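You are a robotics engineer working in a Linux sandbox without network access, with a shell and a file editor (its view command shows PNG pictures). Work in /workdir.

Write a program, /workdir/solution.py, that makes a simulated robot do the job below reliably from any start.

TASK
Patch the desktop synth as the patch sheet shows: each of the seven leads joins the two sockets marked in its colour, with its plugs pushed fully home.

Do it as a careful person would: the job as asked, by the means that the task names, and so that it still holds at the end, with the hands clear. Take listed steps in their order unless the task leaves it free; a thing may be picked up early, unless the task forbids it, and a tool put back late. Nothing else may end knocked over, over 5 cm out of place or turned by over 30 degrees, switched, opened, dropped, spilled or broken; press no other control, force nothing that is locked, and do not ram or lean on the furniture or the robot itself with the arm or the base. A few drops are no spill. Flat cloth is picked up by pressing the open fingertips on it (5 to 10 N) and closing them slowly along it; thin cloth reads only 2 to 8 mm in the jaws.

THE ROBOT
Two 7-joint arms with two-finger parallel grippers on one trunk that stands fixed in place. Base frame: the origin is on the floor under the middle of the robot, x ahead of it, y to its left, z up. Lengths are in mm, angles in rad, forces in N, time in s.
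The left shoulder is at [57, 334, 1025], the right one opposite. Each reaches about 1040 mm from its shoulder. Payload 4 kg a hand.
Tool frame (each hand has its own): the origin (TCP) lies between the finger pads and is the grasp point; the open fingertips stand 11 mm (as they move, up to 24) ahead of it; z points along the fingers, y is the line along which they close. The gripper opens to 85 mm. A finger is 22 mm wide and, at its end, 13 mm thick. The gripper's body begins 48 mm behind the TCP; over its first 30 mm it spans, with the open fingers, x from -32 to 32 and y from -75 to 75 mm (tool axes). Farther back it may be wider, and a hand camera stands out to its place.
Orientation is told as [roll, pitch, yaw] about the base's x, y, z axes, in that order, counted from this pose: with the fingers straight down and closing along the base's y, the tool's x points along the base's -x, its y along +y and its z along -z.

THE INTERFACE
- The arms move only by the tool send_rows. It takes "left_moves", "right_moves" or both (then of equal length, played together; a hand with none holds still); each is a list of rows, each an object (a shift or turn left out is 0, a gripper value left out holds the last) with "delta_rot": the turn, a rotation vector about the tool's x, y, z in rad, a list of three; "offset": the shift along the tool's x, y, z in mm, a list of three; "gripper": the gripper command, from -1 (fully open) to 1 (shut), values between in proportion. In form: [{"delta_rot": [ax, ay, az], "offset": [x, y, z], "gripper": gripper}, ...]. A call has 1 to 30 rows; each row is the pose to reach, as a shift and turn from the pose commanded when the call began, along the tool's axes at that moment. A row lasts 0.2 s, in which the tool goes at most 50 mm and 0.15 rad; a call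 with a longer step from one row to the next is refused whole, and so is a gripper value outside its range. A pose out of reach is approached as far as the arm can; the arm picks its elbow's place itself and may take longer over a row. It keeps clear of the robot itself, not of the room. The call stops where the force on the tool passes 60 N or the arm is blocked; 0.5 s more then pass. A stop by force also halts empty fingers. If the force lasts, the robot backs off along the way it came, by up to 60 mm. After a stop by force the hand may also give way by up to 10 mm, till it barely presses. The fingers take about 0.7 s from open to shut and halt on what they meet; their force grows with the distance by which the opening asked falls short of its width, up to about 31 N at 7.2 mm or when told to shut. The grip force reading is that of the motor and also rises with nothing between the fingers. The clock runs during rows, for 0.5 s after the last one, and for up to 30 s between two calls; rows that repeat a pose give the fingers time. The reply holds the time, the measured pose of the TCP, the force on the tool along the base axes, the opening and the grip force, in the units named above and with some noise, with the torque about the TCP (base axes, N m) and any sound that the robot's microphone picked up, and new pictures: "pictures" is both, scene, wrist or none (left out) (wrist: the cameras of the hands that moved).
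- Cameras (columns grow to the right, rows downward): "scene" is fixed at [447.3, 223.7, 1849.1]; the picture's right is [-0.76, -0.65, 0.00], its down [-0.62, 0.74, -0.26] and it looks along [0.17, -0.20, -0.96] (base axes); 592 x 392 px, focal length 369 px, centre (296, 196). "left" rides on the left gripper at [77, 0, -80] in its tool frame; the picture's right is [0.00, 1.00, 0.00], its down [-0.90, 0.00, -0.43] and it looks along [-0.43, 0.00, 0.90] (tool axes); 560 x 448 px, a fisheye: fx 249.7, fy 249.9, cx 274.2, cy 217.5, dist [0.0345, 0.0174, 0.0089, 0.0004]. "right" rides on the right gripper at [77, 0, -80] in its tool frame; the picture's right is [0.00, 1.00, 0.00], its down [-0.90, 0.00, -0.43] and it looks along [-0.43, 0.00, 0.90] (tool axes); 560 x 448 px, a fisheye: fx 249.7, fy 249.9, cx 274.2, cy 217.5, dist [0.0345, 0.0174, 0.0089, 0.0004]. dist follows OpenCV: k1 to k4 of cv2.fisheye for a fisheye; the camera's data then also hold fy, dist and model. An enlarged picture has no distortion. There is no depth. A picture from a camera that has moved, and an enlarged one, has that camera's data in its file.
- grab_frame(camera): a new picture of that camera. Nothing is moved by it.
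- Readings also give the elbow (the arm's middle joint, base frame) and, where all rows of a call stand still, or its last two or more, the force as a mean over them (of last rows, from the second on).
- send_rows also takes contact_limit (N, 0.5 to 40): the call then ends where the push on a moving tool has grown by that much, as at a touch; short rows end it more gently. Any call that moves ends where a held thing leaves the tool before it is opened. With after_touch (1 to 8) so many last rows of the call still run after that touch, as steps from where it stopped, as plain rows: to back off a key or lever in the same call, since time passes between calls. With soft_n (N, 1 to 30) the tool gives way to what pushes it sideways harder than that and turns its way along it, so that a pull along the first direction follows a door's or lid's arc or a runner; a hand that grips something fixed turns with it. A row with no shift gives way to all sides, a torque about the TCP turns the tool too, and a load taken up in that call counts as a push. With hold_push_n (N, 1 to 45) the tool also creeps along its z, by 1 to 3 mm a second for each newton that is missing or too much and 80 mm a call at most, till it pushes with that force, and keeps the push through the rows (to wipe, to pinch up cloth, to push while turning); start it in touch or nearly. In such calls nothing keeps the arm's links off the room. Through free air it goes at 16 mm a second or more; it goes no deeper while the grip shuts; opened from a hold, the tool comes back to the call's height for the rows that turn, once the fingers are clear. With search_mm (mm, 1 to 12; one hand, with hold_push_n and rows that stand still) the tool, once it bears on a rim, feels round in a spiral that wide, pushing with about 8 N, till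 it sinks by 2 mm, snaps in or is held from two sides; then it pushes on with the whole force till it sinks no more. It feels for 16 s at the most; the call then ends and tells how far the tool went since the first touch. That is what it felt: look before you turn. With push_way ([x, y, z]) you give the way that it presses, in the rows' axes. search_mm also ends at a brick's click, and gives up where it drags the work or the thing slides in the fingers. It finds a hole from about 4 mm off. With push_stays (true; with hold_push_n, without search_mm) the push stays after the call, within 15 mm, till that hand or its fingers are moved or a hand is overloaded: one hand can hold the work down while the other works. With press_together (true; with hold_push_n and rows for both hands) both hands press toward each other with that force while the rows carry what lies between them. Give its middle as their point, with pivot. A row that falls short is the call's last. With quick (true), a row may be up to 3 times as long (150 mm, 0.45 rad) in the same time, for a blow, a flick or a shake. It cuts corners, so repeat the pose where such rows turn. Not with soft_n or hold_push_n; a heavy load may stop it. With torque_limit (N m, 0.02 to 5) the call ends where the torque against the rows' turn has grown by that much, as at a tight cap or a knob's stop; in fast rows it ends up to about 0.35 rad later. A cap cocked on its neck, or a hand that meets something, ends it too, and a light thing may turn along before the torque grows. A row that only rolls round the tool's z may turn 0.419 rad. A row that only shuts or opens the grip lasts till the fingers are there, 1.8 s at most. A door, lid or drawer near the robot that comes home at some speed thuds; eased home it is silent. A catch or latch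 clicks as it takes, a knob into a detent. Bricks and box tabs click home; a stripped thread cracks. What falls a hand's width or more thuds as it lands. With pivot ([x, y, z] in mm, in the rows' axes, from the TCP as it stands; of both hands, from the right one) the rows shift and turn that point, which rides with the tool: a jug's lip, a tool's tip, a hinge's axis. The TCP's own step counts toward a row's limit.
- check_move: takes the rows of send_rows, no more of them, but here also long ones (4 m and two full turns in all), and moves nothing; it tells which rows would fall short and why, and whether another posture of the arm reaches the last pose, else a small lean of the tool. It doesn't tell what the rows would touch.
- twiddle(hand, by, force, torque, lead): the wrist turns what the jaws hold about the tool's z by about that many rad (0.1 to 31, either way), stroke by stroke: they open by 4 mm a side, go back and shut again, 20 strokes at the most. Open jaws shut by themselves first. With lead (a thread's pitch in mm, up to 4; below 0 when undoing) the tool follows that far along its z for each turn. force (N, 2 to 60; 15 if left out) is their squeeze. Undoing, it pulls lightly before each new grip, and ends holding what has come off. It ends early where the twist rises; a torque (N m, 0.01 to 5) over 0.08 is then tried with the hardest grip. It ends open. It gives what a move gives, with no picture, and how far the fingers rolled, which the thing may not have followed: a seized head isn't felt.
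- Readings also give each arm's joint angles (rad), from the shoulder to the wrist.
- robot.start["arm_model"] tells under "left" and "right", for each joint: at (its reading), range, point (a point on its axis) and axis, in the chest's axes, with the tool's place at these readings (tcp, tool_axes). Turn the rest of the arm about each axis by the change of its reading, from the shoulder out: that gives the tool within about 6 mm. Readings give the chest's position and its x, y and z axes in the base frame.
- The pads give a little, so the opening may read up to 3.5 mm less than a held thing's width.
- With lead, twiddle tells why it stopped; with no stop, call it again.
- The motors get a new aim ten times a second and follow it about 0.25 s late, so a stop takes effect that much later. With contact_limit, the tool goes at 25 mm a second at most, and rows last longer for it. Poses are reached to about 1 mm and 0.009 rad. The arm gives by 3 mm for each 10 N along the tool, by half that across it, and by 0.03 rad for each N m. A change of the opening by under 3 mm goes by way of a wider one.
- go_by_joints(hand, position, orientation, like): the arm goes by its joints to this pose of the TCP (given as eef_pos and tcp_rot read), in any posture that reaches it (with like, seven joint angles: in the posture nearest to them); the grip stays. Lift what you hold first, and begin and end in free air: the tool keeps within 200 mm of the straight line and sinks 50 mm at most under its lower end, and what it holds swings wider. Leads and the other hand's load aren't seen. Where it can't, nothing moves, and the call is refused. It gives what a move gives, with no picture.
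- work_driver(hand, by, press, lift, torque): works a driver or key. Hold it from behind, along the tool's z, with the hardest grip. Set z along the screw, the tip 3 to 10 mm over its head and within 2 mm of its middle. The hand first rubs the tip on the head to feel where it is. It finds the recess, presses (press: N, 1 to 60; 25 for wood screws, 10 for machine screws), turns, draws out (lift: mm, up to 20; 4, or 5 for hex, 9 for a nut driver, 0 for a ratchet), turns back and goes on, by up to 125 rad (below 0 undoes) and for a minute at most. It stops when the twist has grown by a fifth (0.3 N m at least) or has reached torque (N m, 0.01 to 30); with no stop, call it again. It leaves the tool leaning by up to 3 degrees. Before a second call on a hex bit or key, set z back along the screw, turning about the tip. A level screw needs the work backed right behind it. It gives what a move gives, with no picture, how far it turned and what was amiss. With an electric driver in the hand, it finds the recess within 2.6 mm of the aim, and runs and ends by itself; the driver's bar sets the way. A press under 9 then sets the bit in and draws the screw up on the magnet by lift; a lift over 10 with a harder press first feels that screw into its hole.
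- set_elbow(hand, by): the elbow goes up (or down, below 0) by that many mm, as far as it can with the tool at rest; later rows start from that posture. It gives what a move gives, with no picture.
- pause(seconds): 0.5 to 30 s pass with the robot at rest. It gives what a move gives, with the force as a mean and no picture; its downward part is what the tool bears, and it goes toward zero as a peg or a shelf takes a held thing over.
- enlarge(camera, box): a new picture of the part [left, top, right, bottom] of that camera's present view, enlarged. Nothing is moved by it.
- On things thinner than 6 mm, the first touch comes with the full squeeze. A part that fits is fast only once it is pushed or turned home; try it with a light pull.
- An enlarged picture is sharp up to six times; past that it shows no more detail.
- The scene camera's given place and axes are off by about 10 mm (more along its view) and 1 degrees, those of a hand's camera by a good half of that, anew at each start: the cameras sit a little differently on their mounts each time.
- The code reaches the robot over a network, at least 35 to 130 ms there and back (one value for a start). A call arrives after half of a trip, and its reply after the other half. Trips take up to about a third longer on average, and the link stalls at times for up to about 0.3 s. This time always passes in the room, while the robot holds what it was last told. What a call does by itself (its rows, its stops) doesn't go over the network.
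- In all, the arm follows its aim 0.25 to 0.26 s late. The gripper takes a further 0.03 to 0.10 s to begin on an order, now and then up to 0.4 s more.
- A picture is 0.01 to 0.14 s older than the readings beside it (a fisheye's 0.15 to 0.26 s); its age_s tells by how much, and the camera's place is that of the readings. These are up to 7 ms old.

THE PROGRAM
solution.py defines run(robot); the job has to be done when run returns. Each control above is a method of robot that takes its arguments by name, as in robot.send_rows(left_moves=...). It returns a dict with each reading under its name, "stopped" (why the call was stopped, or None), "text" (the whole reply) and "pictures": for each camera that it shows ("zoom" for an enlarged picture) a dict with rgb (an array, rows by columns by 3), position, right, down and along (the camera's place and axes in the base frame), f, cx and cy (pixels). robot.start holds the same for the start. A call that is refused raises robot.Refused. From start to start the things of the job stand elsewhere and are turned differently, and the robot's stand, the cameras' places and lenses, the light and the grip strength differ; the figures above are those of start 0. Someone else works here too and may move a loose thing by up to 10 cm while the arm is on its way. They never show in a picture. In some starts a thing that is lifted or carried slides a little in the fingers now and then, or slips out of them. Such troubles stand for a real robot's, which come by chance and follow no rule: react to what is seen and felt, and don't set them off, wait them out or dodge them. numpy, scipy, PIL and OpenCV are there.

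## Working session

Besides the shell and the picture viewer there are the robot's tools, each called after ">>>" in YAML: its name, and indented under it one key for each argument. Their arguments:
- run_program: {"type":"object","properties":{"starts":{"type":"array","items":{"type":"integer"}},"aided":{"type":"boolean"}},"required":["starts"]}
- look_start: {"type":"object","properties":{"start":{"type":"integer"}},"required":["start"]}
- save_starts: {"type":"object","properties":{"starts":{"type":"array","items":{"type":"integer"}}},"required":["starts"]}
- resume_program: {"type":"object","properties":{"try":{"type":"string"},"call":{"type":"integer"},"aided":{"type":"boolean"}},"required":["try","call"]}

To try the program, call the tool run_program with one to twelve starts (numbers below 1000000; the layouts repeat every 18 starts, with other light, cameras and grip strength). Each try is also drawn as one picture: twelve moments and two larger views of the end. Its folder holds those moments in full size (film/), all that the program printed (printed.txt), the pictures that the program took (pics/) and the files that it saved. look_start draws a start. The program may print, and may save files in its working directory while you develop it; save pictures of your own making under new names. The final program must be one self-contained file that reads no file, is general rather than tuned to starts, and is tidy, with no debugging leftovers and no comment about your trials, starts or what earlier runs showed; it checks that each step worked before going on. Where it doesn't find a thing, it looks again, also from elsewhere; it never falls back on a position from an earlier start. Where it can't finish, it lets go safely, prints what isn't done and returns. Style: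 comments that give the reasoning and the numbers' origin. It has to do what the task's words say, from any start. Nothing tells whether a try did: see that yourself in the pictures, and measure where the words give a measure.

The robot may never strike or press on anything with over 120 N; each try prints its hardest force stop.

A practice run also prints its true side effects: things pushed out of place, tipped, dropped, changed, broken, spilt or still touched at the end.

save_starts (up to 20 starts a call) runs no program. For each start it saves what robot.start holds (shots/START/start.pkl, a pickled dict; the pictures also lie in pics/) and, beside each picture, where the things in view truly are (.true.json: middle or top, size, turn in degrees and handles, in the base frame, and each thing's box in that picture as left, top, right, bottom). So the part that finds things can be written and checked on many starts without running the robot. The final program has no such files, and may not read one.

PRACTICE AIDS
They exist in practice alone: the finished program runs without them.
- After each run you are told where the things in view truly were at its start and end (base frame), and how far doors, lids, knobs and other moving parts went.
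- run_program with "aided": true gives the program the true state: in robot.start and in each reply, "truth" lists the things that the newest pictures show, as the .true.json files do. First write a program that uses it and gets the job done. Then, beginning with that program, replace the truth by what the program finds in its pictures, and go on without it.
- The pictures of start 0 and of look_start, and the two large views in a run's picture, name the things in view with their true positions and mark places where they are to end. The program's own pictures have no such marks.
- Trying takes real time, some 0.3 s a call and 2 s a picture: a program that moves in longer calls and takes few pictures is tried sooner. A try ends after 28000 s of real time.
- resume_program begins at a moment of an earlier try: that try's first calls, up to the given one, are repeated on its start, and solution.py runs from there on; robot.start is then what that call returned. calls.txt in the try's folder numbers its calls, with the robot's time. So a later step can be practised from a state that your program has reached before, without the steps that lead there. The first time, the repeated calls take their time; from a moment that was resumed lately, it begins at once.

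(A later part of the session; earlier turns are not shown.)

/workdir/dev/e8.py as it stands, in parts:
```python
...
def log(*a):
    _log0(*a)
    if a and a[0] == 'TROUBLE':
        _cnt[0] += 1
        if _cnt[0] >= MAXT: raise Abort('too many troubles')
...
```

>>> run_program:
  starts: [301,337,319,355,317,321]
  aided: true

```text
start 301: the program ran to its end; ended at 642 s after 346 calls; force stops 0; side effects: none; picture: runs/027_start301/film.png
truly, at the start (base frame, mm): red synth lead middle [676.0, 163.0, 743.0]; red synth plug middle [576.0, 157.0, 747.0], turned -119.0 degrees; red synth plug middle [583.0, 201.0, 747.0], turned 94.0 degrees; yellow synth lead middle [603.0, -248.0, 754.0]; yellow synth plug middle [576.0, -195.0, 747.0], turned 104.0 degrees; yellow synth plug middle [620.0, -192.0, 747.0], turned 54.0 degrees; white synth lead middle [817.0, -449.0, 743.0]; white synth plug middle [722.0, -480.0, 747.0], turned -119.0 degrees; white synth plug middle [717.0, -436.0, 747.0], turned 135.0 degrees; green synth lead middle [649.0, -318.0, 745.0]; green synth plug middle [576.0, -301.0, 747.0], turned -97.0 degrees; green synth plug middle [575.0, -257.0, 747.0], turned 92.0 degrees; blue synth lead middle [786.0, 298.0, 743.0]; blue synth plug middle [701.0, 245.0, 747.0], turned -91.0 degrees; blue synth plug middle [687.0, 286.0, 747.0], turned 127.0 degrees; orange synth lead middle [696.0, -499.0, 743.0]
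truly, at the end (base frame, mm): red synth lead middle [676.0, 163.0, 743.0]; red synth plug middle [576.0, 157.0, 747.0], turned -119.0 degrees; red synth plug middle [583.0, 201.0, 747.0], turned 94.0 degrees; yellow synth lead middle [670.0, -271.0, 813.0]; yellow synth plug middle [643.0, -240.0, 749.0], turned 142.0 degrees; yellow synth plug middle [698.0, -210.0, 803.0], turned 36.0 degrees; white synth lead middle [817.0, -449.0, 743.0]; white synth plug middle [722.0, -480.0, 747.0], turned -119.0 degrees; white synth plug middle [717.0, -436.0, 747.0], turned 135.0 degrees; green synth lead middle [643.0, -313.0, 743.0]; green synth plug middle [575.0, -284.0, 747.0], turned 105.0 degrees; green synth plug middle [571.0, -254.0, 748.0], turned -140.0 degrees; blue synth lead middle [786.0, 298.0, 743.0]; blue synth plug middle [701.0, 245.0, 747.0], turned -91.0 degrees; blue synth plug middle [687.0, 286.0, 747.0], turned 127.0 degrees; orange synth lead middle [696.0, -499.0, 743.0]
open ['red', 'yellow', 'white', 'green', 'blue', 'orange', 'purple'] troubles 2 sim 641.9

start 337: the program ran to its end; ended at 586 s after 321 calls; force stops 0; side effects: synth yellow lead a is still touched; picture: runs/027_start337/film.png
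truly, at the start (base frame, mm): red synth lead middle [676.0, 163.0, 743.0]; red synth plug middle [576.0, 157.0, 747.0], turned -119.0 degrees; red synth plug middle [583.0, 201.0, 747.0], turned 94.0 degrees; yellow synth lead middle [603.0, -248.0, 754.0]; yellow synth plug middle [576.0, -195.0, 747.0], turned 104.0 degrees; yellow synth plug middle [620.0, -192.0, 747.0], turned 54.0 degrees; white synth lead middle [817.0, -449.0, 743.0]; white synth plug middle [722.0, -480.0, 747.0], turned -119.0 degrees; white synth plug middle [717.0, -436.0, 747.0], turned 135.0 degrees; green synth lead middle [649.0, -318.0, 745.0]; green synth plug middle [576.0, -301.0, 747.0], turned -97.0 degrees; green synth plug middle [575.0, -257.0, 747.0], turned 92.0 degrees; blue synth lead middle [786.0, 298.0, 743.0]; blue synth plug middle [701.0, 245.0, 747.0], turned -91.0 degrees; blue synth plug middle [687.0, 286.0, 747.0], turned 127.0 degrees; orange synth lead middle [696.0, -499.0, 743.0]
truly, at the end (base frame, mm): red synth lead middle [676.0, 163.0, 743.0]; red synth plug middle [576.0, 157.0, 747.0], turned -119.0 degrees; red synth plug middle [583.0, 201.0, 747.0], turned 94.0 degrees; yellow synth lead middle [576.0, -282.0, 938.0]; yellow synth plug middle [472.0, -348.0, 1037.0], turned 135.0 degrees; yellow synth plug middle [643.0, -236.0, 804.0], turned 41.0 degrees; white synth lead middle [817.0, -449.0, 743.0]; white synth plug middle [722.0, -480.0, 747.0], turned -119.0 degrees; white synth plug middle [717.0, -436.0, 747.0], turned 135.0 degrees; green synth lead middle [578.0, -329.0, 744.0]; green synth plug middle [531.0, -280.0, 747.0], turned -136.0 degrees; green synth plug middle [517.0, -259.0, 747.0], turned 85.0 degrees; blue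 synth lead middle [786.0, 298.0, 743.0]; blue synth plug middle [701.0, 245.0, 747.0], turned -91.0 degrees; blue synth plug middle [687.0, 286.0, 747.0], turned 127.0 degrees; orange synth lead middle [696.0, -499.0, 743.0]
open ['red', 'yellow', 'white', 'green', 'blue', 'orange', 'purple'] troubles 1 sim 585.5

start 319: the program ran to its end; ended at 643 s after 329 calls; force stops 0; side effects: none; picture: runs/027_start319/film.png
truly, at the start (base frame, mm): red synth lead middle [676.0, 163.0, 743.0]; red synth plug middle [576.0, 157.0, 747.0], turned -119.0 degrees; red synth plug middle [583.0, 201.0, 747.0], turned 94.0 degrees; yellow synth lead middle [603.0, -248.0, 754.0]; yellow synth plug middle [576.0, -195.0, 747.0], turned 104.0 degrees; yellow synth plug middle [620.0, -192.0, 747.0], turned 54.0 degrees; white synth lead middle [817.0, -449.0, 743.0]; white synth plug middle [722.0, -480.0, 747.0], turned -119.0 degrees; white synth plug middle [717.0, -436.0, 747.0], turned 135.0 degrees; green synth lead middle [649.0, -318.0, 745.0]; green synth plug middle [576.0, -301.0, 747.0], turned -97.0 degrees; green synth plug middle [575.0, -257.0, 747.0], turned 92.0 degrees; blue synth lead middle [786.0, 298.0, 743.0]; blue synth plug middle [701.0, 245.0, 747.0], turned -91.0 degrees; blue synth plug middle [687.0, 286.0, 747.0], turned 127.0 degrees; orange synth lead middle [696.0, -499.0, 743.0]
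truly, at the end (base frame, mm): red synth lead middle [676.0, 163.0, 743.0]; red synth plug middle [576.0, 157.0, 747.0], turned -119.0 degrees; red synth plug middle [583.0, 201.0, 747.0], turned 94.0 degrees; yellow synth lead middle [587.0, -277.0, 808.0]; yellow synth plug middle [505.0, -270.0, 696.0], turned -118.0 degrees; yellow synth plug middle [670.0, -238.0, 803.0], turned 13.0 degrees; white synth lead middle [817.0, -449.0, 743.0]; white synth plug middle [722.0, -480.0, 747.0], turned -119.0 degrees; white synth plug middle [717.0, -436.0, 747.0], turned 135.0 degrees; green synth lead middle [614.0, -325.0, 744.0]; green synth plug middle [554.0, -287.0, 747.0], turned -122.0 degrees; green synth plug middle [542.0, -265.0, 747.0], turned 93.0 degrees; blue synth lead middle [786.0, 298.0, 743.0]; blue synth plug middle [701.0, 245.0, 747.0], turned -91.0 degrees; blue synth plug middle [687.0, 286.0, 747.0], turned 127.0 degrees; orange synth lead middle [696.0, -499.0, 743.0]
open ['red', 'yellow', 'white', 'green', 'blue', 'orange', 'purple'] troubles 2 sim 642.4

start 355: the program ran to its end; ended at 338 s after 158 calls; force stops 0; side effects: none; picture: runs/027_start355/film.png
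truly, at the start (base frame, mm): red synth lead middle [676.0, 163.0, 743.0]; red synth plug middle [576.0, 157.0, 747.0], turned -119.0 degrees; red synth plug middle [583.0, 201.0, 747.0], turned 94.0 degrees; yellow synth lead middle [603.0, -248.0, 754.0]; yellow synth plug middle [576.0, -195.0, 747.0], turned 104.0 degrees; yellow synth plug middle [620.0, -192.0, 747.0], turned 54.0 degrees; white synth lead middle [817.0, -449.0, 743.0]; white synth plug middle [722.0, -480.0, 747.0], turned -119.0 degrees; white synth plug middle [717.0, -436.0, 747.0], turned 135.0 degrees; green synth lead middle [649.0, -318.0, 745.0]; green synth plug middle [576.0, -301.0, 747.0], turned -97.0 degrees; green synth plug middle [575.0, -257.0, 747.0], turned 92.0 degrees; blue synth lead middle [786.0, 298.0, 743.0]; blue synth plug middle [701.0, 245.0, 747.0], turned -91.0 degrees; blue synth plug middle [687.0, 286.0, 747.0], turned 127.0 degrees; orange synth lead middle [696.0, -499.0, 743.0]
truly, at the end (base frame, mm): red synth lead middle [676.0, 163.0, 743.0]; red synth plug middle [576.0, 157.0, 747.0], turned -119.0 degrees; red synth plug middle [583.0, 201.0, 747.0], turned 94.0 degrees; yellow synth lead middle [704.0, -312.0, 817.0]; yellow synth plug middle [649.0, -298.0, 748.0], turned 178.0 degrees; yellow synth plug middle [733.0, -245.0, 806.0], turned 34.0 degrees; white synth lead middle [817.0, -449.0, 743.0]; white synth plug middle [722.0, -480.0, 747.0], turned -119.0 degrees; white synth plug middle [717.0, -436.0, 747.0], turned 135.0 degrees; green synth lead middle [627.0, -316.0, 744.0]; green synth plug middle [561.0, -292.0, 747.0], turned -102.0 degrees; green synth plug middle [547.0, -264.0, 747.0], turned 98.0 degrees; blue synth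 lead middle [786.0, 298.0, 743.0]; blue synth plug middle [701.0, 245.0, 747.0], turned -91.0 degrees; blue synth plug middle [687.0, 286.0, 747.0], turned 127.0 degrees; orange synth lead middle [696.0, -499.0, 743.0]
open ['red', 'yellow', 'white', 'green', 'blue', 'orange', 'purple'] troubles 1 sim 337.8

start 317: the program ran to its end; ended at 554 s after 303 calls; force stops 0; side effects: none; picture: runs/027_start317/film.png
truly, at the start (base frame, mm): red synth lead middle [688.0, 308.0, 743.0]; red synth plug middle [588.0, 303.0, 747.0], turned -120.0 degrees; red synth plug middle [596.0, 347.0, 747.0], turned 94.0 degrees; yellow synth lead middle [585.0, 22.0, 743.0]; yellow synth plug middle [555.0, 118.0, 747.0], turned 169.0 degrees; yellow synth plug middle [599.0, 122.0, 747.0], turned 63.0 degrees; white synth lead middle [751.0, -298.0, 743.0]; white synth plug middle [662.0, -344.0, 747.0], turned -97.0 degrees; white synth plug middle [651.0, -301.0, 747.0], turned 143.0 degrees; green synth lead middle [736.0, -230.0, 743.0]; green synth plug middle [640.0, -258.0, 747.0], turned -109.0 degrees; green synth plug middle [637.0, -214.0, 747.0], turned 132.0 degrees; blue synth lead middle [807.0, 446.0, 743.0]; blue synth plug middle [719.0, 399.0, 747.0], turned -95.0 degrees; blue synth plug middle [708.0, 441.0, 747.0], turned 123.0 degrees; orange synth lead middle [689.0, -391.0, 743.0]
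truly, at the end (base frame, mm): red synth lead middle [688.0, 308.0, 743.0]; red synth plug middle [588.0, 303.0, 747.0], turned -120.0 degrees; red synth plug middle [596.0, 347.0, 747.0], turned 94.0 degrees; yellow synth lead middle [647.0, 97.0, 830.0]; yellow synth plug middle [586.0, 77.0, 748.0], turned 164.0 degrees; yellow synth plug middle [665.0, 17.0, 803.0], turned 124.0 degrees; white synth lead middle [751.0, -298.0, 743.0]; white synth plug middle [662.0, -344.0, 747.0], turned -97.0 degrees; white synth plug middle [651.0, -301.0, 747.0], turned 143.0 degrees; green synth lead middle [736.0, -230.0, 743.0]; green synth plug middle [640.0, -258.0, 747.0], turned -109.0 degrees; green synth plug middle [637.0, -214.0, 747.0], turned 132.0 degrees; blue synth lead middle [807.0, 446.0, 743.0]; blue synth plug middle [719.0, 399.0, 747.0], turned -95.0 degrees; blue synth plug middle [708.0, 441.0, 747.0], turned 123.0 degrees; orange synth lead middle [689.0, -391.0, 743.0]
open ['red', 'yellow', 'white', 'green', 'blue', 'orange', 'purple'] troubles 0 sim 553.5

start 321: the program ran to its end; ended at 483 s after 245 calls; force stops 0; side effects: none; picture: runs/027_start321/film.png
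truly, at the start (base frame, mm): red synth lead middle [809.0, 391.0, 743.0]; red synth plug middle [722.0, 342.0, 747.0], turned -91.0 degrees; red synth plug middle [710.0, 383.0, 747.0], turned 114.0 degrees; yellow synth lead middle [572.0, 42.0, 743.0]; yellow synth plug middle [555.0, 140.0, 747.0], turned 162.0 degrees; yellow synth plug middle [599.0, 138.0, 747.0], turned 56.0 degrees; white synth lead middle [692.0, -253.0, 743.0]; white synth plug middle [598.0, -289.0, 747.0], turned -104.0 degrees; white synth plug middle [592.0, -245.0, 747.0], turned 136.0 degrees; green synth lead middle [683.0, -174.0, 743.0]; green synth plug middle [587.0, -202.0, 747.0], turned -108.0 degrees; green synth plug middle [584.0, -159.0, 747.0], turned 132.0 degrees; blue synth lead middle [670.0, 412.0, 743.0]; blue synth plug middle [573.0, 386.0, 747.0], turned -112.0 degrees; blue synth plug middle [572.0, 430.0, 747.0], turned 109.0 degrees; orange synth lead middle [728.0, -358.0, 743.0]
truly, at the end (base frame, mm): red synth lead middle [809.0, 391.0, 743.0]; red synth plug middle [722.0, 342.0, 747.0], turned -91.0 degrees; red synth plug middle [710.0, 383.0, 747.0], turned 114.0 degrees; yellow synth lead middle [599.0, 124.0, 820.0]; yellow synth plug middle [558.0, 220.0, 751.0], turned -4.0 degrees; yellow synth plug middle [670.0, 82.0, 803.0], turned 130.0 degrees; white synth lead middle [692.0, -253.0, 743.0]; white synth plug middle [598.0, -289.0, 747.0], turned -104.0 degrees; white synth plug middle [592.0, -245.0, 747.0], turned 136.0 degrees; green synth lead middle [683.0, -174.0, 743.0]; green synth plug middle [587.0, -202.0, 747.0], turned -108.0 degrees; green synth plug middle [584.0, -159.0, 747.0], turned 132.0 degrees; blue synth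 lead middle [670.0, 412.0, 743.0]; blue synth plug middle [573.0, 386.0, 747.0], turned -112.0 degrees; blue synth plug middle [572.0, 430.0, 747.0], turned 109.0 degrees; orange synth lead middle [728.0, -358.0, 743.0]
open ['red', 'yellow', 'white', 'green', 'blue', 'orange', 'purple'] troubles 0 sim 483.1
```

```bash
cd /workdir; for s in 301 337 319 355 317 321; do echo "=== $s"; grep -E 'PULL|pulled|TILTED|RESULT|JAM|NO ENTRY|TROUBLE|  entered|SYNTH|pushed|blocked' runs/027_start$s/log.txt | cut -c1-130; done
```

```text
=== 301
TROUBLE the right fingers met something beside the yellow plug
  entered 0 0 [0.4, -2.4, 30.3] [0.1, -0.4, 2.1] 0.0
  entered -3 0 [-2.5, 1.7, 30.3] [-0.4, 0.1, 0.5] 0.0
  entered 3 0 [2.5, -2.5, 30.2] [0.4, -1.1, 1.3] 0.0
  entered 6 0 [3.9, -4.0, 30.5] [0.8, 0.3, 0.0] 0.0
  entered -1.5 -2.7 [-1.1, 0.0, 30.5] [-0.2, -0.9, 0.3] 0.0
  entered -1.5 2.7 [1.2, 3.2, 30.3] [1.2, -0.9, -0.2] 0.0
  entered 1.5 -2.7 [-1.2, -3.2, 30.5] [-0.3, 0.3, 2.5] 0.0
  entered 1.5 2.7 [2.2, 1.2, 30.3] [0.1, -0.4, 0.6] 0.0
  entered -6 0 [-1.5, 3.5, 29.6] [-0.6, -2.0, 0.6] 0.0
  entered 9 0 [6.8, -7.0, 30.4] [-1.7, -0.6, 0.6] 0.0
  entered 5.5 -2.7 [1.6, -6.0, 30.4] [0.4, -0.5, 0.4] 0.0
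  entered 5.5 2.7 [4.7, -3.2, 30.2] [-0.1, -1.0, 0.2] 0.0
  entered -9 0 [-5.0, 6.7, 30.1] [0.0, -0.2, 1.5] 0.0
  entered 12 0 [7.7, -9.0, 30.1] [-0.1, -0.7, 1.1] 0.0
TROUBLE the yellow plug did not go into its socket
  entered 0 0 [-0.9, 1.0, 19.6] [-0.6, 0.2, 3.1] 0.0
  pushed left yellow 1.1 [0.5, -0.6, 12.8] snap True pitch 45 heading -45
PULL left 13 48 -45 reach 842 grip 28.1 [1.7, 0.6, 1.5]
  pulled -31.2 13.8 [-0.1, -0.3, -0.5] T[687, -329, 913]/2 T[703, -211, 864]/0
TILTED -4
  entered 0 0 [0.8, -1.7, 21.6] [-0.4, -1.8, -1.4] -0.1
  pushed left yellow 0.4 [-3.8, 1.9, 14.4] snap True pitch 44 heading -45
RESULT -4 True False T[687, -329, 913]/2 T[702, -210, 803]/0
PULL left 13 52 -45 reach 842 grip 28.1 [-0.6, -1.3, 0.5]
  pulled -31.5 14.1 [1.2, 0.2, -0.9] T[687, -329, 913]/2 T[702, -209, 864]/1
SYNTH MOVED
TILTED 6
  entered 0 0 [0.9, -3.3, 30.0] [-0.2, -0.4, 1.8] -0.1
  entered -3 0 [-3.0, 1.9, 20.9] [-1.4, 1.2, 4.9] -0.1
  pushed left yellow 0.1 [-1.1, 0.6, 15.5] snap True pitch 58 heading -45
RESULT 6 True False T[687, -329, 913]/2 T[700, -209, 803]/1
PULL left 13 48 -45 reach 838 grip 27.6 [-0.4, 0.4, -0.6]
  pulled -31.4 13.6 [0.1, 0.3, -0.4] T[687, -329, 913]/2 T[702, -208, 865]/1
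TILTED -7
  entered 0 0 [-0.7, -1.9, 29.3] [-1.3, -0.1, 1.2] -0.5
  entered -3 0 [-1.4, 1.5, 29.2] [-0.2, 0.3, 0.8] -0.5
  entered 3 0 [1.6, -3.7, 28.8] [0.0, 0.2, 1.0] -0.5
  entered 6 0 [5.2, -6.1, 20.2] [-1.1, 1.4, 5.7] -0.5
  pushed left yellow 0 [-1.3, 1.0, 13.8] snap True pitch 41 heading -45
RESULT -7 True False T[687, -329, 913]/2 T[701, -209, 803]/0
PULL left 13 52 -45 reach 838 grip 27.8 [-0.3, -0.7, 0.0]
  pulled -29.6 13.5 [-0.7, -0.2, 0.2] T[687, -329, 913]/2 T[701, -209, 861]/1
TILTED -10
  entered 0 0 [0.8, 0.3, 30.7] [-0.3, 0.2, 0.9] -0.5
  entered -3 0 [-2.1, 0.5, 30.6] [1.0, -0.9, 0.3] -0.5
  entered 3 0 [1.8, -2.2, 30.8] [-0.1, -0.2, -0.7] -0.5
  entered 6 0 [4.7, -5.8, 21.9] [1.9, -1.3, 4.8] -0.5
  pushed left yellow 10.3 [-6.3, 4.3, 23.3] snap False pitch 42 heading -45
  pushed left yellow 5.5 [-0.8, 0.7, 12.8] snap True pitch 52 heading -45
RESULT -10 True False T[687, -329, 913]/2 T[700, -209, 803]/0
=== 337
TROUBLE the right fingers met something beside the yellow plug
  entered 0 0 [0.6, -0.1, 32.1] [0.1, 0.7, 0.9] 0.0
  entered -3 0 [-1.8, 1.7, 30.4] [0.1, -1.4, -0.3] 0.0
  entered 3 0 [3.0, -2.2, 32.2] [0.6, -0.7, -0.2] 0.0
  entered 6 0 [4.5, -3.7, 32.3] [0.3, 0.1, 0.8] 0.0
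  entered -1.5 -2.7 [-3.3, -0.5, 31.8] [0.0, 0.2, 1.3] 0.0
  entered -1.5 2.7 [1.1, 2.7, 32.1] [-0.3, -0.5, 1.0] 0.0
  entered 1.5 -2.7 [-1.1, -3.2, 32.3] [-0.4, -1.0, 1.1] 0.0
  entered 1.5 2.7 [3.3, 0.8, 32.1] [-0.7, 0.2, 1.2] 0.0
  entered -6 0 [-3.7, 3.3, 21.1] [0.5, -0.5, 0.7] 0.0
  pushed left yellow 2.1 [-0.4, 1.0, 12.9] snap True pitch 40 heading -45
PULL left 13 48 -45 reach 844 grip 33.5 [-0.8, 0.4, 0.9]
  pulled -30.1 14.1 [-0.5, 0.4, -0.1] T[689, -330, 914]/0 T[704, -211, 863]/1
TILTED -4
  entered 0 0 [0.1, -0.4, 21.1] [-0.8, -1.4, -0.5] -0.2
  pushed left yellow 0.1 [-2.4, 0.7, 15.2] snap True pitch 44 heading -45
RESULT -4 True False T[689, -330, 914]/0 T[702, -210, 803]/1
PULL left 13 52 -45 reach 844 grip 33.4 [-0.3, -0.7, 0.1]
  pulled -28.6 14.2 [0.0, -0.3, -0.1] T[689, -330, 914]/0 T[702, -210, 862]/1
TILTED 6
  entered 0 0 [0.3, -0.3, 29.9] [-1.0, 0.3, 1.5] -0.3
  entered -3 0 [-2.6, 2.8, 27.4] [-1.1, 0.0, 0.6] -0.3
  entered 3 0 [1.8, -2.8, 29.8] [0.1, -0.2, 1.0] -0.3
  entered 6 0 [4.4, -3.6, 30.0] [0.2, -0.4, -0.1] -0.3
  entered -1.5 -2.7 [-2.4, -1.2, 29.9] [-0.3, 0.7, 0.6] -0.3
  entered -1.5 2.7 [1.1, 3.5, 30.0] [-1.5, 0.0, 1.4] -0.3
  entered 1.5 -2.7 [-0.4, -3.7, 29.7] [-0.2, -0.7, 0.6] -0.3
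  entered 1.5 2.7 [2.2, 0.9, 30.0] [-0.3, -0.2, 0.5] -0.3
  entered -6 0 [-3.7, 3.0, 21.4] [-0.5, -0.9, -1.3] -0.3
  pushed left yellow 0.1 [-1.6, 1.3, 17.3] snap True pitch 58 heading -45
RESULT 6 True False T[689, -330, 914]/0 T[702, -210, 803]/1
PULL left 13 48 -45 reach 844 grip 33.6 [0.0, -1.0, -0.1]
  pulled -30.0 14.0 [-0.8, -0.6, 0.8] T[689, -330, 914]/0 T[703, -210, 863]/0
TILTED -7
  entered 0 0 [-0.9, -0.7, 29.4] [0.0, 0.5, 0.1] -0.7
  entered -3 0 [-2.6, 1.9, 29.4] [-0.1, 0.4, 1.3] -0.7
  entered 3 0 [3.2, -4.0, 20.3] [1.9, -1.8, 3.0] -0.7
  pushed left yellow 0 [-1.4, 0.3, 13.8] snap True pitch 41 heading -45
RESULT -7 True False T[689, -330, 914]/0 T[702, -210, 803]/1
PULL left 13 52 -45 reach 844 grip 34.3 [-2.3, -0.3, 0.5]
  pulled -30.0 13.8 [-0.3, -0.5, -0.3] T[689, -330, 914]/0 T[703, -210, 862]/0
TILTED -10
  entered 0 0 [-0.2, -1.3, 29.4] [0.3, -1.1, 0.8] -0.5
  entered -3 0 [-2.4, 2.2, 29.6] [0.2, -1.2, 1.4] -0.5
  entered 3 0 [2.0, -3.4, 29.6] [-0.2, 0.1, 0.2] -0.5
  entered 6 0 [4.8, -5.8, 20.8] [2.2, -1.0, 3.5] -0.5
  pushed left yellow 0 [0.0, 1.1, 20.4] snap True pitch 42 heading -45
RESULT -10 True False T[689, -330, 914]/0 T[702, -210, 803]/1
=== 319
TROUBLE the right fingers met something beside the yellow plug
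  entered 0 0 [0.3, -1.1, 33.2] [-0.5, -0.5, 1.3] 0.0
TROUBLE the left hand did not get the yellow plug out of its socket
  entered 0 0 [-0.2, 1.2, 28.9] [-1.0, -0.1, 0.8] 0.0
  entered -3 0 [-1.9, 2.5, 20.5] [-2.2, 0.4, 5.7] 0.0
  pushed left yellow 0 [-0.4, 0.6, 16.4] snap True pitch 31 heading -45
PULL left 13 48 -45 reach 843 grip 37.8 [0.5, 0.9, -0.4]
  pulled -28.6 14.0 [-0.8, 0.2, -0.6] T[690, -330, 916]/1 T[704, -210, 862]/1
TILTED -4
  entered 0 0 [3.0, -2.7, 20.3] [1.3, -0.7, 4.3] -0.1
  pushed left yellow 0 [-2.1, 0.6, 14.4] snap True pitch 44 heading -45
RESULT -4 True False T[690, -330, 916]/1 T[704, -211, 803]/0
PULL left 13 52 -45 reach 843 grip 37.7 [0.6, 0.3, -0.1]
  pulled -29.8 13.9 [0.0, -0.8, -1.0] T[690, -330, 916]/1 T[703, -212, 863]/0
TILTED 6
  entered 0 0 [0.6, -0.2, 29.9] [1.0, 0.2, 1.9] 0.0
  entered -3 0 [-1.1, 1.0, 29.8] [1.6, -0.3, 0.4] 0.0
  entered 3 0 [2.0, -2.2, 30.1] [1.0, 0.1, 1.3] 0.0
  entered 6 0 [4.6, -5.1, 30.0] [-0.7, -0.2, 1.6] 0.0
  entered -1.5 -2.7 [-3.7, -2.1, 29.9] [0.3, 0.4, 0.1] 0.0
  entered -1.5 2.7 [1.1, 2.7, 30.0] [-0.4, -0.5, 0.4] 0.0
  entered 1.5 -2.7 [-0.1, -3.1, 29.8] [0.7, -0.1, 0.7] 0.0
  entered 1.5 2.7 [4.0, 1.2, 30.1] [0.1, 0.7, 0.4] 0.0
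  entered -6 0 [-4.2, 4.1, 22.0] [0.9, -0.2, 0.2] 0.0
  pushed left yellow 0 [-1.9, -0.5, 18.7] snap True pitch 58 heading -45
RESULT 6 True False T[690, -330, 916]/1 T[703, -210, 803]/1
PULL left 13 48 -45 reach 843 grip 37.8 [-0.2, 0.0, -0.5]
  pulled -29.6 14.1 [0.1, -0.1, -0.6] T[690, -330, 916]/1 T[703, -210, 863]/0
TILTED -7
  entered 0 0 [0.6, -1.0, 28.9] [-0.4, -0.1, 1.9] 0.0
  entered -3 0 [-1.7, 2.6, 29.0] [-0.2, 0.1, 2.4] 0.0
  entered 3 0 [1.7, -0.9, 29.0] [0.3, -0.4, 0.8] 0.0
  entered 6 0 [3.9, -3.8, 20.2] [-1.5, 0.7, 3.4] 0.0
  pushed left yellow 0 [-0.4, -0.4, 13.4] snap True pitch 41 heading -45
RESULT -7 True False T[690, -330, 916]/1 T[703, -210, 803]/0
PULL left 13 52 -45 reach 843 grip 37.8 [-0.7, -1.0, 1.8]
  pulled -28.7 13.6 [0.5, -0.7, 0.7] T[690, -330, 916]/1 T[703, -211, 862]/1
TILTED -10
  entered 0 0 [0.5, -1.0, 29.2] [-0.7, 0.1, 0.9] 0.0
  entered -3 0 [-1.4, 2.3, 28.9] [0.2, 0.2, 1.3] 0.0
  entered 3 0 [3.9, -4.3, 20.6] [3.8, -3.2, 2.2] 0.0
  pushed left yellow 0 [0.1, 0.7, 15.7] snap True pitch 42 heading -45
RESULT -10 True False T[690, -330, 916]/1 T[703, -210, 803]/1
=== 355
TROUBLE the right fingers met something beside the yellow plug
  entered 0 0 [0.1, -0.1, 30.8] [0.6, 0.4, 1.6] 0.0
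  entered -3 0 [-1.8, 2.3, 20.0] [-2.0, 1.2, 3.2] 0.0
  pushed left yellow 1.0 [-2.2, 1.3, 14.6] snap True pitch 44 heading -45
PULL left 6 48 -45 reach 904 grip 28.9 [0.6, 0.8, 0.6]
#151 send_rows t=317.4 {'contact_limit': 40} | l [737.5, -237.8, 836.0] F[0.1, 0.3, -0.1] w13.6 q[0.9, 1.21, 0.65, 0.89, -1.23, 0.
  pulled 28.4 13.6 [0.1, 0.3, -0.1] T[741, -366, 915]/0 T[745, -245, 805]/1
#152 send_rows t=322.4 {'contact_limit': 40} | l [730.4, -236.0, 837.9] F[0.1, -0.1, -1.3] w13.6 q[0.9, 1.21, 0.69, 0.84, -1.14, 0
  pulled 26.7 13.6 [0.1, -0.1, -1.3] T[740, -366, 915]/0 T[737, -243, 806]/1
JAM the left hand did not get the yellow plug out of its socket
=== 317
  entered 0 0 [-0.4, 0.4, 27.2] [-0.9, -1.5, 0.3] 0.0
  entered -3 0 [-0.9, -1.3, 18.9] [0.3, 2.8, 0.7] 0.0
  pushed right yellow 0 [-0.7, -1.5, 14.4] snap True pitch 40 heading 40
PULL right 11 28 40 reach 703 grip 22.9 [1.2, -0.4, -1.0]
  pulled -29.5 13.8 [0.6, -0.5, -0.5] T[654, 134, 915]/2 T[665, 19, 862]/1
TILTED -4
  entered 0 0 [0.1, 0.2, 19.3] [0.5, 0.3, 0.9] 0.3
  pushed right yellow 0.2 [-1.4, -0.2, 14.7] snap True pitch 24 heading 40
RESULT -4 True False T[654, 134, 915]/2 T[665, 18, 803]/1
PULL right 11 38 40 reach 703 grip 22.9 [0.6, -0.8, 0.2]
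  pulled -31.1 13.9 [0.8, -0.7, -0.3] T[654, 134, 915]/2 T[664, 18, 864]/1
TILTED 6
  entered 0 0 [0.4, -0.2, 29.6] [-1.2, 0.2, 0.5] 0.1
  entered -3 0 [-1.9, -2.3, 29.4] [0.3, -0.2, 0.1] 0.1
  entered 3 0 [1.9, 2.4, 29.7] [0.0, -0.4, 0.1] 0.1
  entered 6 0 [4.9, 4.1, 29.6] [0.3, 0.3, 0.8] 0.1
  entered -1.5 -2.7 [0.6, -3.3, 29.6] [0.3, 0.1, 0.6] 0.1
  entered -1.5 2.7 [-3.1, 0.7, 29.7] [1.0, 0.0, 1.3] 0.1
  entered 1.5 -2.7 [3.1, -1.8, 29.8] [-0.1, 0.9, 0.8] 0.1
  entered 1.5 2.7 [-0.0, 3.0, 29.8] [0.6, -0.3, 0.1] 0.1
  entered -6 0 [-4.1, -4.0, 20.6] [0.5, 0.5, 0.5] 0.1
  pushed right yellow 0 [-1.9, -1.5, 16.0] snap True pitch 44 heading 40
RESULT 6 True False T[654, 134, 915]/2 T[665, 18, 803]/0
PULL right 11 28 40 reach 703 grip 22.9 [-0.1, -0.7, 0.3]
  pulled -30.6 14.3 [-0.4, -0.6, -0.1] T[654, 134, 915]/2 T[665, 18, 863]/1
TILTED -7
  entered 0 0 [0.8, 0.3, 29.5] [0.6, 0.0, 1.4] 0.0
  entered -3 0 [-2.8, -2.2, 29.7] [0.8, 1.0, 0.6] 0.0
  entered 3 0 [4.6, 3.4, 20.4] [0.6, 1.3, 5.6] 0.0
  pushed right yellow 0 [-1.7, -1.6, 15.4] snap True pitch 21 heading 40
RESULT -7 True False T[654, 134, 915]/2 T[665, 18, 803]/0
PULL right 11 38 40 reach 703 grip 23.1 [-0.4, 0.4, 1.4]
  pulled -30.5 14.3 [0.2, 0.1, 0.4] T[654, 134, 915]/2 T[664, 18, 863]/0
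TILTED -10
  entered 0 0 [-0.6, -0.1, 29.2] [-0.1, 0.0, 1.0] 0.0
  entered -3 0 [-2.3, -2.1, 28.9] [-0.5, 0.1, 0.2] 0.0
  entered 3 0 [2.7, 2.1, 28.9] [-0.6, -0.9, 0.5] 0.0
  entered 6 0 [4.3, 4.3, 28.7] [0.4, -0.2, 0.7] 0.0
  entered -1.5 -2.7 [1.0, -2.7, 29.1] [-0.3, 0.9, 1.0] 0.0
  entered -1.5 2.7 [-2.4, 0.6, 29.0] [0.7, -0.2, 0.1] 0.0
  entered 1.5 -2.7 [4.3, -1.0, 28.8] [-0.2, -0.3, -0.2] 0.0
  entered 1.5 2.7 [-1.2, 3.2, 28.9] [-0.6, 0.5, 1.0] 0.0
  entered -6 0 [-4.7, -3.7, 28.8] [-0.4, -0.1, 0.1] 0.0
  entered 9 0 [6.5, 5.5, 21.7] [0.2, -1.1, 0.8] 0.0
  pushed right yellow 0 [-0.1, -0.5, 12.9] snap False pitch 28 heading 40
  pushed right yellow 0 [-1.0, -0.2, 13.5] snap True pitch 38 heading 40
RESULT -10 True False T[654, 134, 915]/2 T[665, 18, 803]/1
=== 321
  entered 0 0 [0.9, 0.5, 18.7] [0.0, 1.6, 0.4] 0.0
  pushed right yellow 0 [0.0, -2.9, 17.0] snap True pitch 41 heading 39
PULL right 11 28 44 reach 739 grip 38.3 [1.6, -0.7, 0.4]
  pulled -30.2 14.1 [-0.7, 0.0, -0.2] T[660, 194, 911]/1 T[673, 79, 863]/1
TILTED -4
  entered 0 0 [1.5, 1.2, 19.7] [1.4, 0.4, 3.2] 0.2
  pushed right yellow 0 [-1.1, 0.6, 18.7] snap True pitch 24 heading 44
RESULT -4 True False T[660, 194, 911]/1 T[673, 79, 803]/1
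PULL right 11 38 39 reach 739 grip 38.9 [-0.6, -0.4, 0.6]
  pulled -30.3 14.2 [0.0, 0.8, 0.4] T[660, 194, 911]/1 T[673, 79, 863]/2
TILTED 6
  entered 0 0 [0.8, 0.4, 29.8] [-1.3, 0.2, 1.8] 0.0
  entered -3 0 [-2.1, -2.0, 20.5] [-0.3, -2.3, 4.7] 0.0
  pushed right yellow 0 [-0.4, -0.1, 12.8] snap True pitch 44 heading 39
RESULT 6 True False T[660, 194, 911]/1 T[673, 78, 803]/1
PULL right 11 28 44 reach 739 grip 38.8 [-0.8, -0.7, 1.0]
  pulled -30.8 13.9 [-0.5, -0.1, -0.3] T[660, 194, 911]/1 T[673, 79, 864]/1
TILTED -7
  entered 0 0 [-0.1, 0.0, 29.5] [-0.9, -0.1, 0.7] -0.2
  entered -3 0 [-2.3, -2.1, 29.6] [-1.4, -0.1, 0.4] -0.2
  entered 3 0 [3.9, 3.1, 20.5] [-1.0, 1.4, 4.4] -0.2
  pushed right yellow 0 [-1.2, -1.8, 15.6] snap True pitch 21 heading 44
RESULT -7 True False T[660, 194, 911]/1 T[673, 79, 803]/1
PULL right 11 38 39 reach 739 grip 38.7 [1.2, -0.7, 0.0]
  pulled -31.1 14.1 [0.2, -0.2, -1.1] T[660, 194, 911]/1 T[673, 79, 864]/1
TILTED -10
  entered 0 0 [-0.5, 0.1, 29.4] [-1.0, 0.4, 1.2] 0.0
  entered -3 0 [-1.9, -2.0, 29.1] [-0.3, -0.3, -0.2] 0.0
  entered 3 0 [3.0, 2.3, 29.2] [0.1, 0.2, 1.0] 0.0
  entered 6 0 [5.9, 4.7, 20.9] [-2.3, 0.1, 3.6] 0.0
  pushed right yellow 0 [-0.6, -1.2, 14.1] snap True pitch 28 heading 39
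RESULT -10 True False T[660, 194, 911]/1 T[673, 79, 803]/1
```

```bash
cd /workdir && cat > dev/t55.py <<'E'
import re,glob,ast,sys,numpy as np
out=[]
for d in sorted(glob.glob('runs/%s_*'%sys.argv[1])):
    last=None;inj=False
    for l in open(d+'/log.txt'):
        if l.startswith('LEAD') or l.startswith('  in hand'): inj=False
        if l.startswith(('INJECT 3','TILTED')): inj=True
        if l.startswith('  entered'):
            v=re.findall(r'\[[^]]*\]',l); last=(np.array(ast.literal_eval(v[0])),np.array(ast.literal_eval(v[1])),l.split()[1:3])
        if l.startswith('  pushed') and last is not None:
            w=l.split(); hd=np.radians(float(w[-1])); p=last[0][:2]+np.clip(0.5*last[1][:2],-2,2)
            if not inj and 'snap True' in l: out.append((w[1]=='left',p@[np.cos(hd),np.sin(hd)],p@[-np.sin(hd),np.cos(hd)],int(d.split('start')[1])%18==13))
            last=None
o=np.array(out,float)
for name,m in (('left',o[:,0]==1),('right',o[:,0]==0),('L13',o[:,3]==1)):
    print(name,m.sum(),'ahead',np.percentile(o[m,1],[2,10,25,50,75,90,98]).round(1),'aside',np.percentile(o[m,2],[2,10,50,90,98]).round(1))
E
python dev/t55.py 025; grep -n -B14 -A6 "did not get the yellow" runs/027_start319/log.txt | cut -c1-260
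```

```text
left 53 ahead [-4.7 -2.  -1.3 -0.4  0.4  2.   3.4] aside [-1.8 -1.3 -0.2  1.   1.3]
right 48 ahead [-1.8 -1.1 -0.6  0.8  2.5  3.6  4.7] aside [-1.5 -1.1  0.4  1.6  2. ]
L13 40 ahead [-4.9 -2.6 -1.5 -0.6  1.9  3.2  4.1] aside [-1.8 -1.3  0.3  1.2  1.7]
193-#120 send_rows t=252.5  | l [617.4, -145.4, 974.9] F[0.2, -0.6, 0.1] w13.1 q[0.42, 0.72, -0.23, 1.3, -0.42, 0.57, -2.24] e[317, 222, 1340] | r [621.6, -285.1, 973.4] F[0.4, 0.7, -0.1] w14.2 q[-0.33, 0.41, -0.24, 1.84, -0.71, 0.5, -1.86] e[214, -389, 1409]
194-#121 send_rows t=257.3 {'contact_limit': 5} | l [694.4, -204.3, 948.7] F[-1.0, 0.3, -0.6] w13.1 q[0.74, 0.91, 0.17, 0.99, -0.38, 0.57, -2.78] e[307, 110, 1281] | r [679.0, -334.6, 946.6] F[0.1, 0.4, -0.2] w14.2 q[-0.43, 0.63, -0.25, 1.56, -0.65, 0.7, -1.67
195-#122 enlarge t= {'camera': 'left', 'box': [184, 0, 377, 333]}
196-  rings [[0.091, 0.264], [0.055, 0.201], [0.097, 0.107], [0.106, 0.089], [0.097, 0.117], [-0.059, 0.198], [-0.032, 0.127], [0.03, 0.055], [0.04, 0.048], [0.077, -0.06]] [0.0]
197-  in hand left [19.4, -0.0, 38.2] 40 -> [([3.2, -3.1, 1.2], 0.39), ([2.0, -10.0, 0.7], 0.64), ([2.2, -10.0, 0.7], 0.68), ([5.7, -8.7, 0.9], 0.56), ([5.7, -8.8, 0.9], 0.56)] 2 T[687, -327, 915]/2 T[711, -220, 911]/3
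198-#123 send_rows t=264.0 {'contact_limit': 8} | l [694.7, -200.3, 872.6] F[-0.9, -0.1, -0.5] w13.1 q[0.71, 0.98, 0.11, 1.08, -0.42, 0.4, -2.7] e[328, 106, 1256]
199-#124 send_rows t=264.8  | l [691.8, -200.1, 872.1] F[-0.7, -0.1, 0.6] w13.1 q[0.71, 0.98, 0.1, 1.1, -0.42, 0.39, -2.69] e[327, 105, 1259]
200-#125 send_rows t=266.6 {'contact_limit': 2.5} | l [692.0, -200.8, 870.7] F[0.1, 0.2, 1.2] w13.1 q[0.71, 0.98, 0.1, 1.1, -0.42, 0.38, -2.69] e[329, 105, 1258] stopped in row 6 (left hand): the force on the tool changed by as much as was asked; the commanded
201-   sunk [-0.2, -0.3, 33.2] [0.1, 0.2, 1.2] T[687, -327, 915]/2 T[708, -216, 833]/3
202-#126 send_rows t=268.3 {'contact_limit': 7} | l [692.4, -201.3, 870.6] F[-0.5, -0.5, 1.3] w13.1 q[0.71, 0.98, 0.1, 1.1, -0.43, 0.38, -2.68] e[328, 104, 1256] stopped in row 6 (left hand): the force on the tool changed by as much as was asked; the commanded
203-   sunk [0.3, -1.1, 33.2] [-0.5, -0.5, 1.3] T[687, -327, 915]/2 T[709, -216, 833]/4
204-  entered 0 0 [0.3, -1.1, 33.2] [-0.5, -0.5, 1.3] 0.0
205-#127 send_rows t=269.6  | l [692.2, -198.3, 869.7] F[-0.1, -0.7, 0.0] w0.0 q[0.71, 0.98, 0.1, 1.1, -0.43, 0.38, -2.68] e[331, 106, 1259] stopped in row 1 (left hand): the held thing left the tool; the commanded pose is now the measured one
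206-#128 send_rows t=270.8  | l [691.8, -198.4, 870.4] F[0.3, -0.4, 0.5] w23.8 q[0.71, 0.98, 0.1, 1.1, -0.43, 0.38, -2.68] e[329, 105, 1259]
207:TROUBLE the left hand did not get the yellow plug out of its socket
208-#129 go_by_joints t=275.1  | l [479.4, 195.0, 1060.3] F[0.4, -0.5, 0.2] w23.8 q[1.26, 0.31, 1.45, 1.77, -0.65, 1.2, -1.95] e[111, 203, 1422]
209-#130 send_rows t=281.3 {'contact_limit': 5} | r [646.5, -365.0, 1080.5] F[0.0, 0.6, -0.2] w14.2 q[-0.47, 0.44, -0.17, 1.4, -0.58, 1.05, -1.82] e[217, -414, 1404]
210-#131 send_rows t=293.9 {'contact_limit': 5} | r [587.9, -76.8, 1146.2] F[0.5, 0.1, -0.2] w14.2 q[0.27, 0.61, -0.19, 0.71, -0.07, 1.68, -2.27] e[295, -268, 1367]
211-#132 send_rows t=295.3  | l [479.9, 195.0, 1060.2] F[-0.1, 0.3, -0.2] w85.2 q[1.26, 0.31, 1.44, 1.77, -0.65, 1.2, -1.95] e[111, 203, 1422]
212-#133 go_by_joints t=298.7  | l [674.9, 118.4, 1203.1] F[0.4, 0.6, 0.5] w85.2 q[0.34, 0.49, 0.45, 0.95, -0.75, 1.35, -2.17] e[251, 268, 1395]
213-#134 pause t=300.3 {'seconds': 1.0}
```

```bash
cd /workdir && python - <<'E'
import glob,re,ast,numpy as np,sys
S={}
for f in sorted(glob.glob('runs/0[12]*_start*/log.txt')):
    n=int(f.split('start')[1].split('/')[0])
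    for l in open(f):
        if l.startswith('synth ['):
            S[n%18]=ast.literal_eval(re.findall(r'\[[^]]*\]',l)[0]); break
src=''.join(open('dev/'+p).read() for p in ('p1_base.py','p2_arm.py','p3_view.py'))
G={}; exec(src,G)
sheet=dict(red=[0,9],yellow=[1,11],white=[2,12],green=[3,10],blue=[5,14],orange=[6,15],purple=[7,13])
for L in sorted(S):
    g=G['socket_grid'](np.array(S[L])); out=[]
    for c,ks in sheet.items():
        ks=sorted(ks,key=lambda k:-g[k][1]); first=int(g[ks[0]][1]+g[ks[1]][1]>0)
        r=[np.hypot(g[k][0]-57,g[k][1]-s*334) for k,s in zip(ks,(1,-1))]
        out.append('%s %s%d'%(c[0],'lr'[first],r[first]))
    print(L,np.round(S[L],2),out)
E
```

```text
0 [ 7.1428e+02 -5.7310e+01  7.9559e+02  3.0000e-02] ['r r734', 'y r699', 'w l754', 'g l714', 'b l817', 'o l841', 'p l780']
1 [ 7.0376e+02 -1.4959e+02  7.9446e+02 -4.0000e-02] ['r l757', 'y l775', 'w l794', 'g l755', 'b l861', 'o l886', 'p l825']
2 [ 6.963e+02 -2.340e+00  7.950e+02  5.000e-02] ['r r747', 'y r708', 'w r691', 'g r749', 'b l773', 'o l796', 'p l735']
3 [ 7.0821e+02 -5.3770e+01  7.9475e+02  5.0000e-02] ['r r729', 'y r694', 'w l746', 'g l706', 'b l811', 'o l835', 'p l774']
4 [ 6.922e+02 -9.655e+01  7.947e+02 -2.000e-02] ['r r700', 'y l738', 'w l756', 'g l716', 'b l820', 'o l844', 'p l783']
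5 [ 6.9928e+02  6.4700e+00  7.9404e+02 -6.0000e-02] ['r r765', 'y r718', 'w r696', 'g r756', 'b l767', 'o l786', 'p l726']
6 [683.07  45.33 794.95   0.  ] ['r r770', 'y r723', 'w r702', 'g r762', 'b l736', 'o l756', 'p l696']
7 [ 6.9633e+02  5.4880e+01  7.9518e+02 -7.0000e-02] ['r r792', 'y r741', 'w r718', 'g r778', 'b l741', 'o l758', 'p l699']
8 [691.69 -41.26 795.29   0.  ] ['r r726', 'y r686', 'w l729', 'g l687', 'b l788', 'o l811', 'p l751']
9 [ 7.0139e+02 -1.0113e+02  7.9508e+02 -7.0000e-02] ['r r711', 'y l753', 'w l769', 'g l728', 'b l828', 'o l850', 'p l790']
10 [ 7.1208e+02 -4.4220e+01  7.9508e+02 -4.0000e-02] ['r r746', 'y r705', 'w l751', 'g l709', 'b l805', 'o l826', 'p l766']
11 [ 6.8809e+02 -1.4800e+00  7.9501e+02 -2.0000e-02] ['r r747', 'y r703', 'w r683', 'g r743', 'b l763', 'o l784', 'p l724']
12 [ 6.9898e+02  1.8300e+00  7.9424e+02 -9.0000e-02] ['r r765', 'y r716', 'w r694', 'g r754', 'b l768', 'o l786', 'p l727']
13 [ 7.2220e+02 -1.4901e+02  7.9503e+02  7.0000e-02] ['r l759', 'y l780', 'w l803', 'g l766', 'b l878', 'o l906', 'p l845']
14 [ 6.9072e+02 -4.6580e+01  7.9516e+02  3.0000e-02] ['r r720', 'y r682', 'w l729', 'g l688', 'b l791', 'o l815', 'p l754']
15 [696.03  59.16 794.64   0.  ] ['r r789', 'y r741', 'w r720', 'g r780', 'b l741', 'o l760', 'p l701']
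16 [7.1491e+02 5.2030e+01 7.9418e+02 5.0000e-02] ['r r794', 'y r752', 'w r733', 'g r792', 'b l764', 'o l784', 'p l724']
17 [ 6.9029e+02 -9.3840e+01  7.9524e+02 -1.0000e-02] ['r r699', 'y l734', 'w l752', 'g l712', 'b l817', 'o l841', 'p l780']
```

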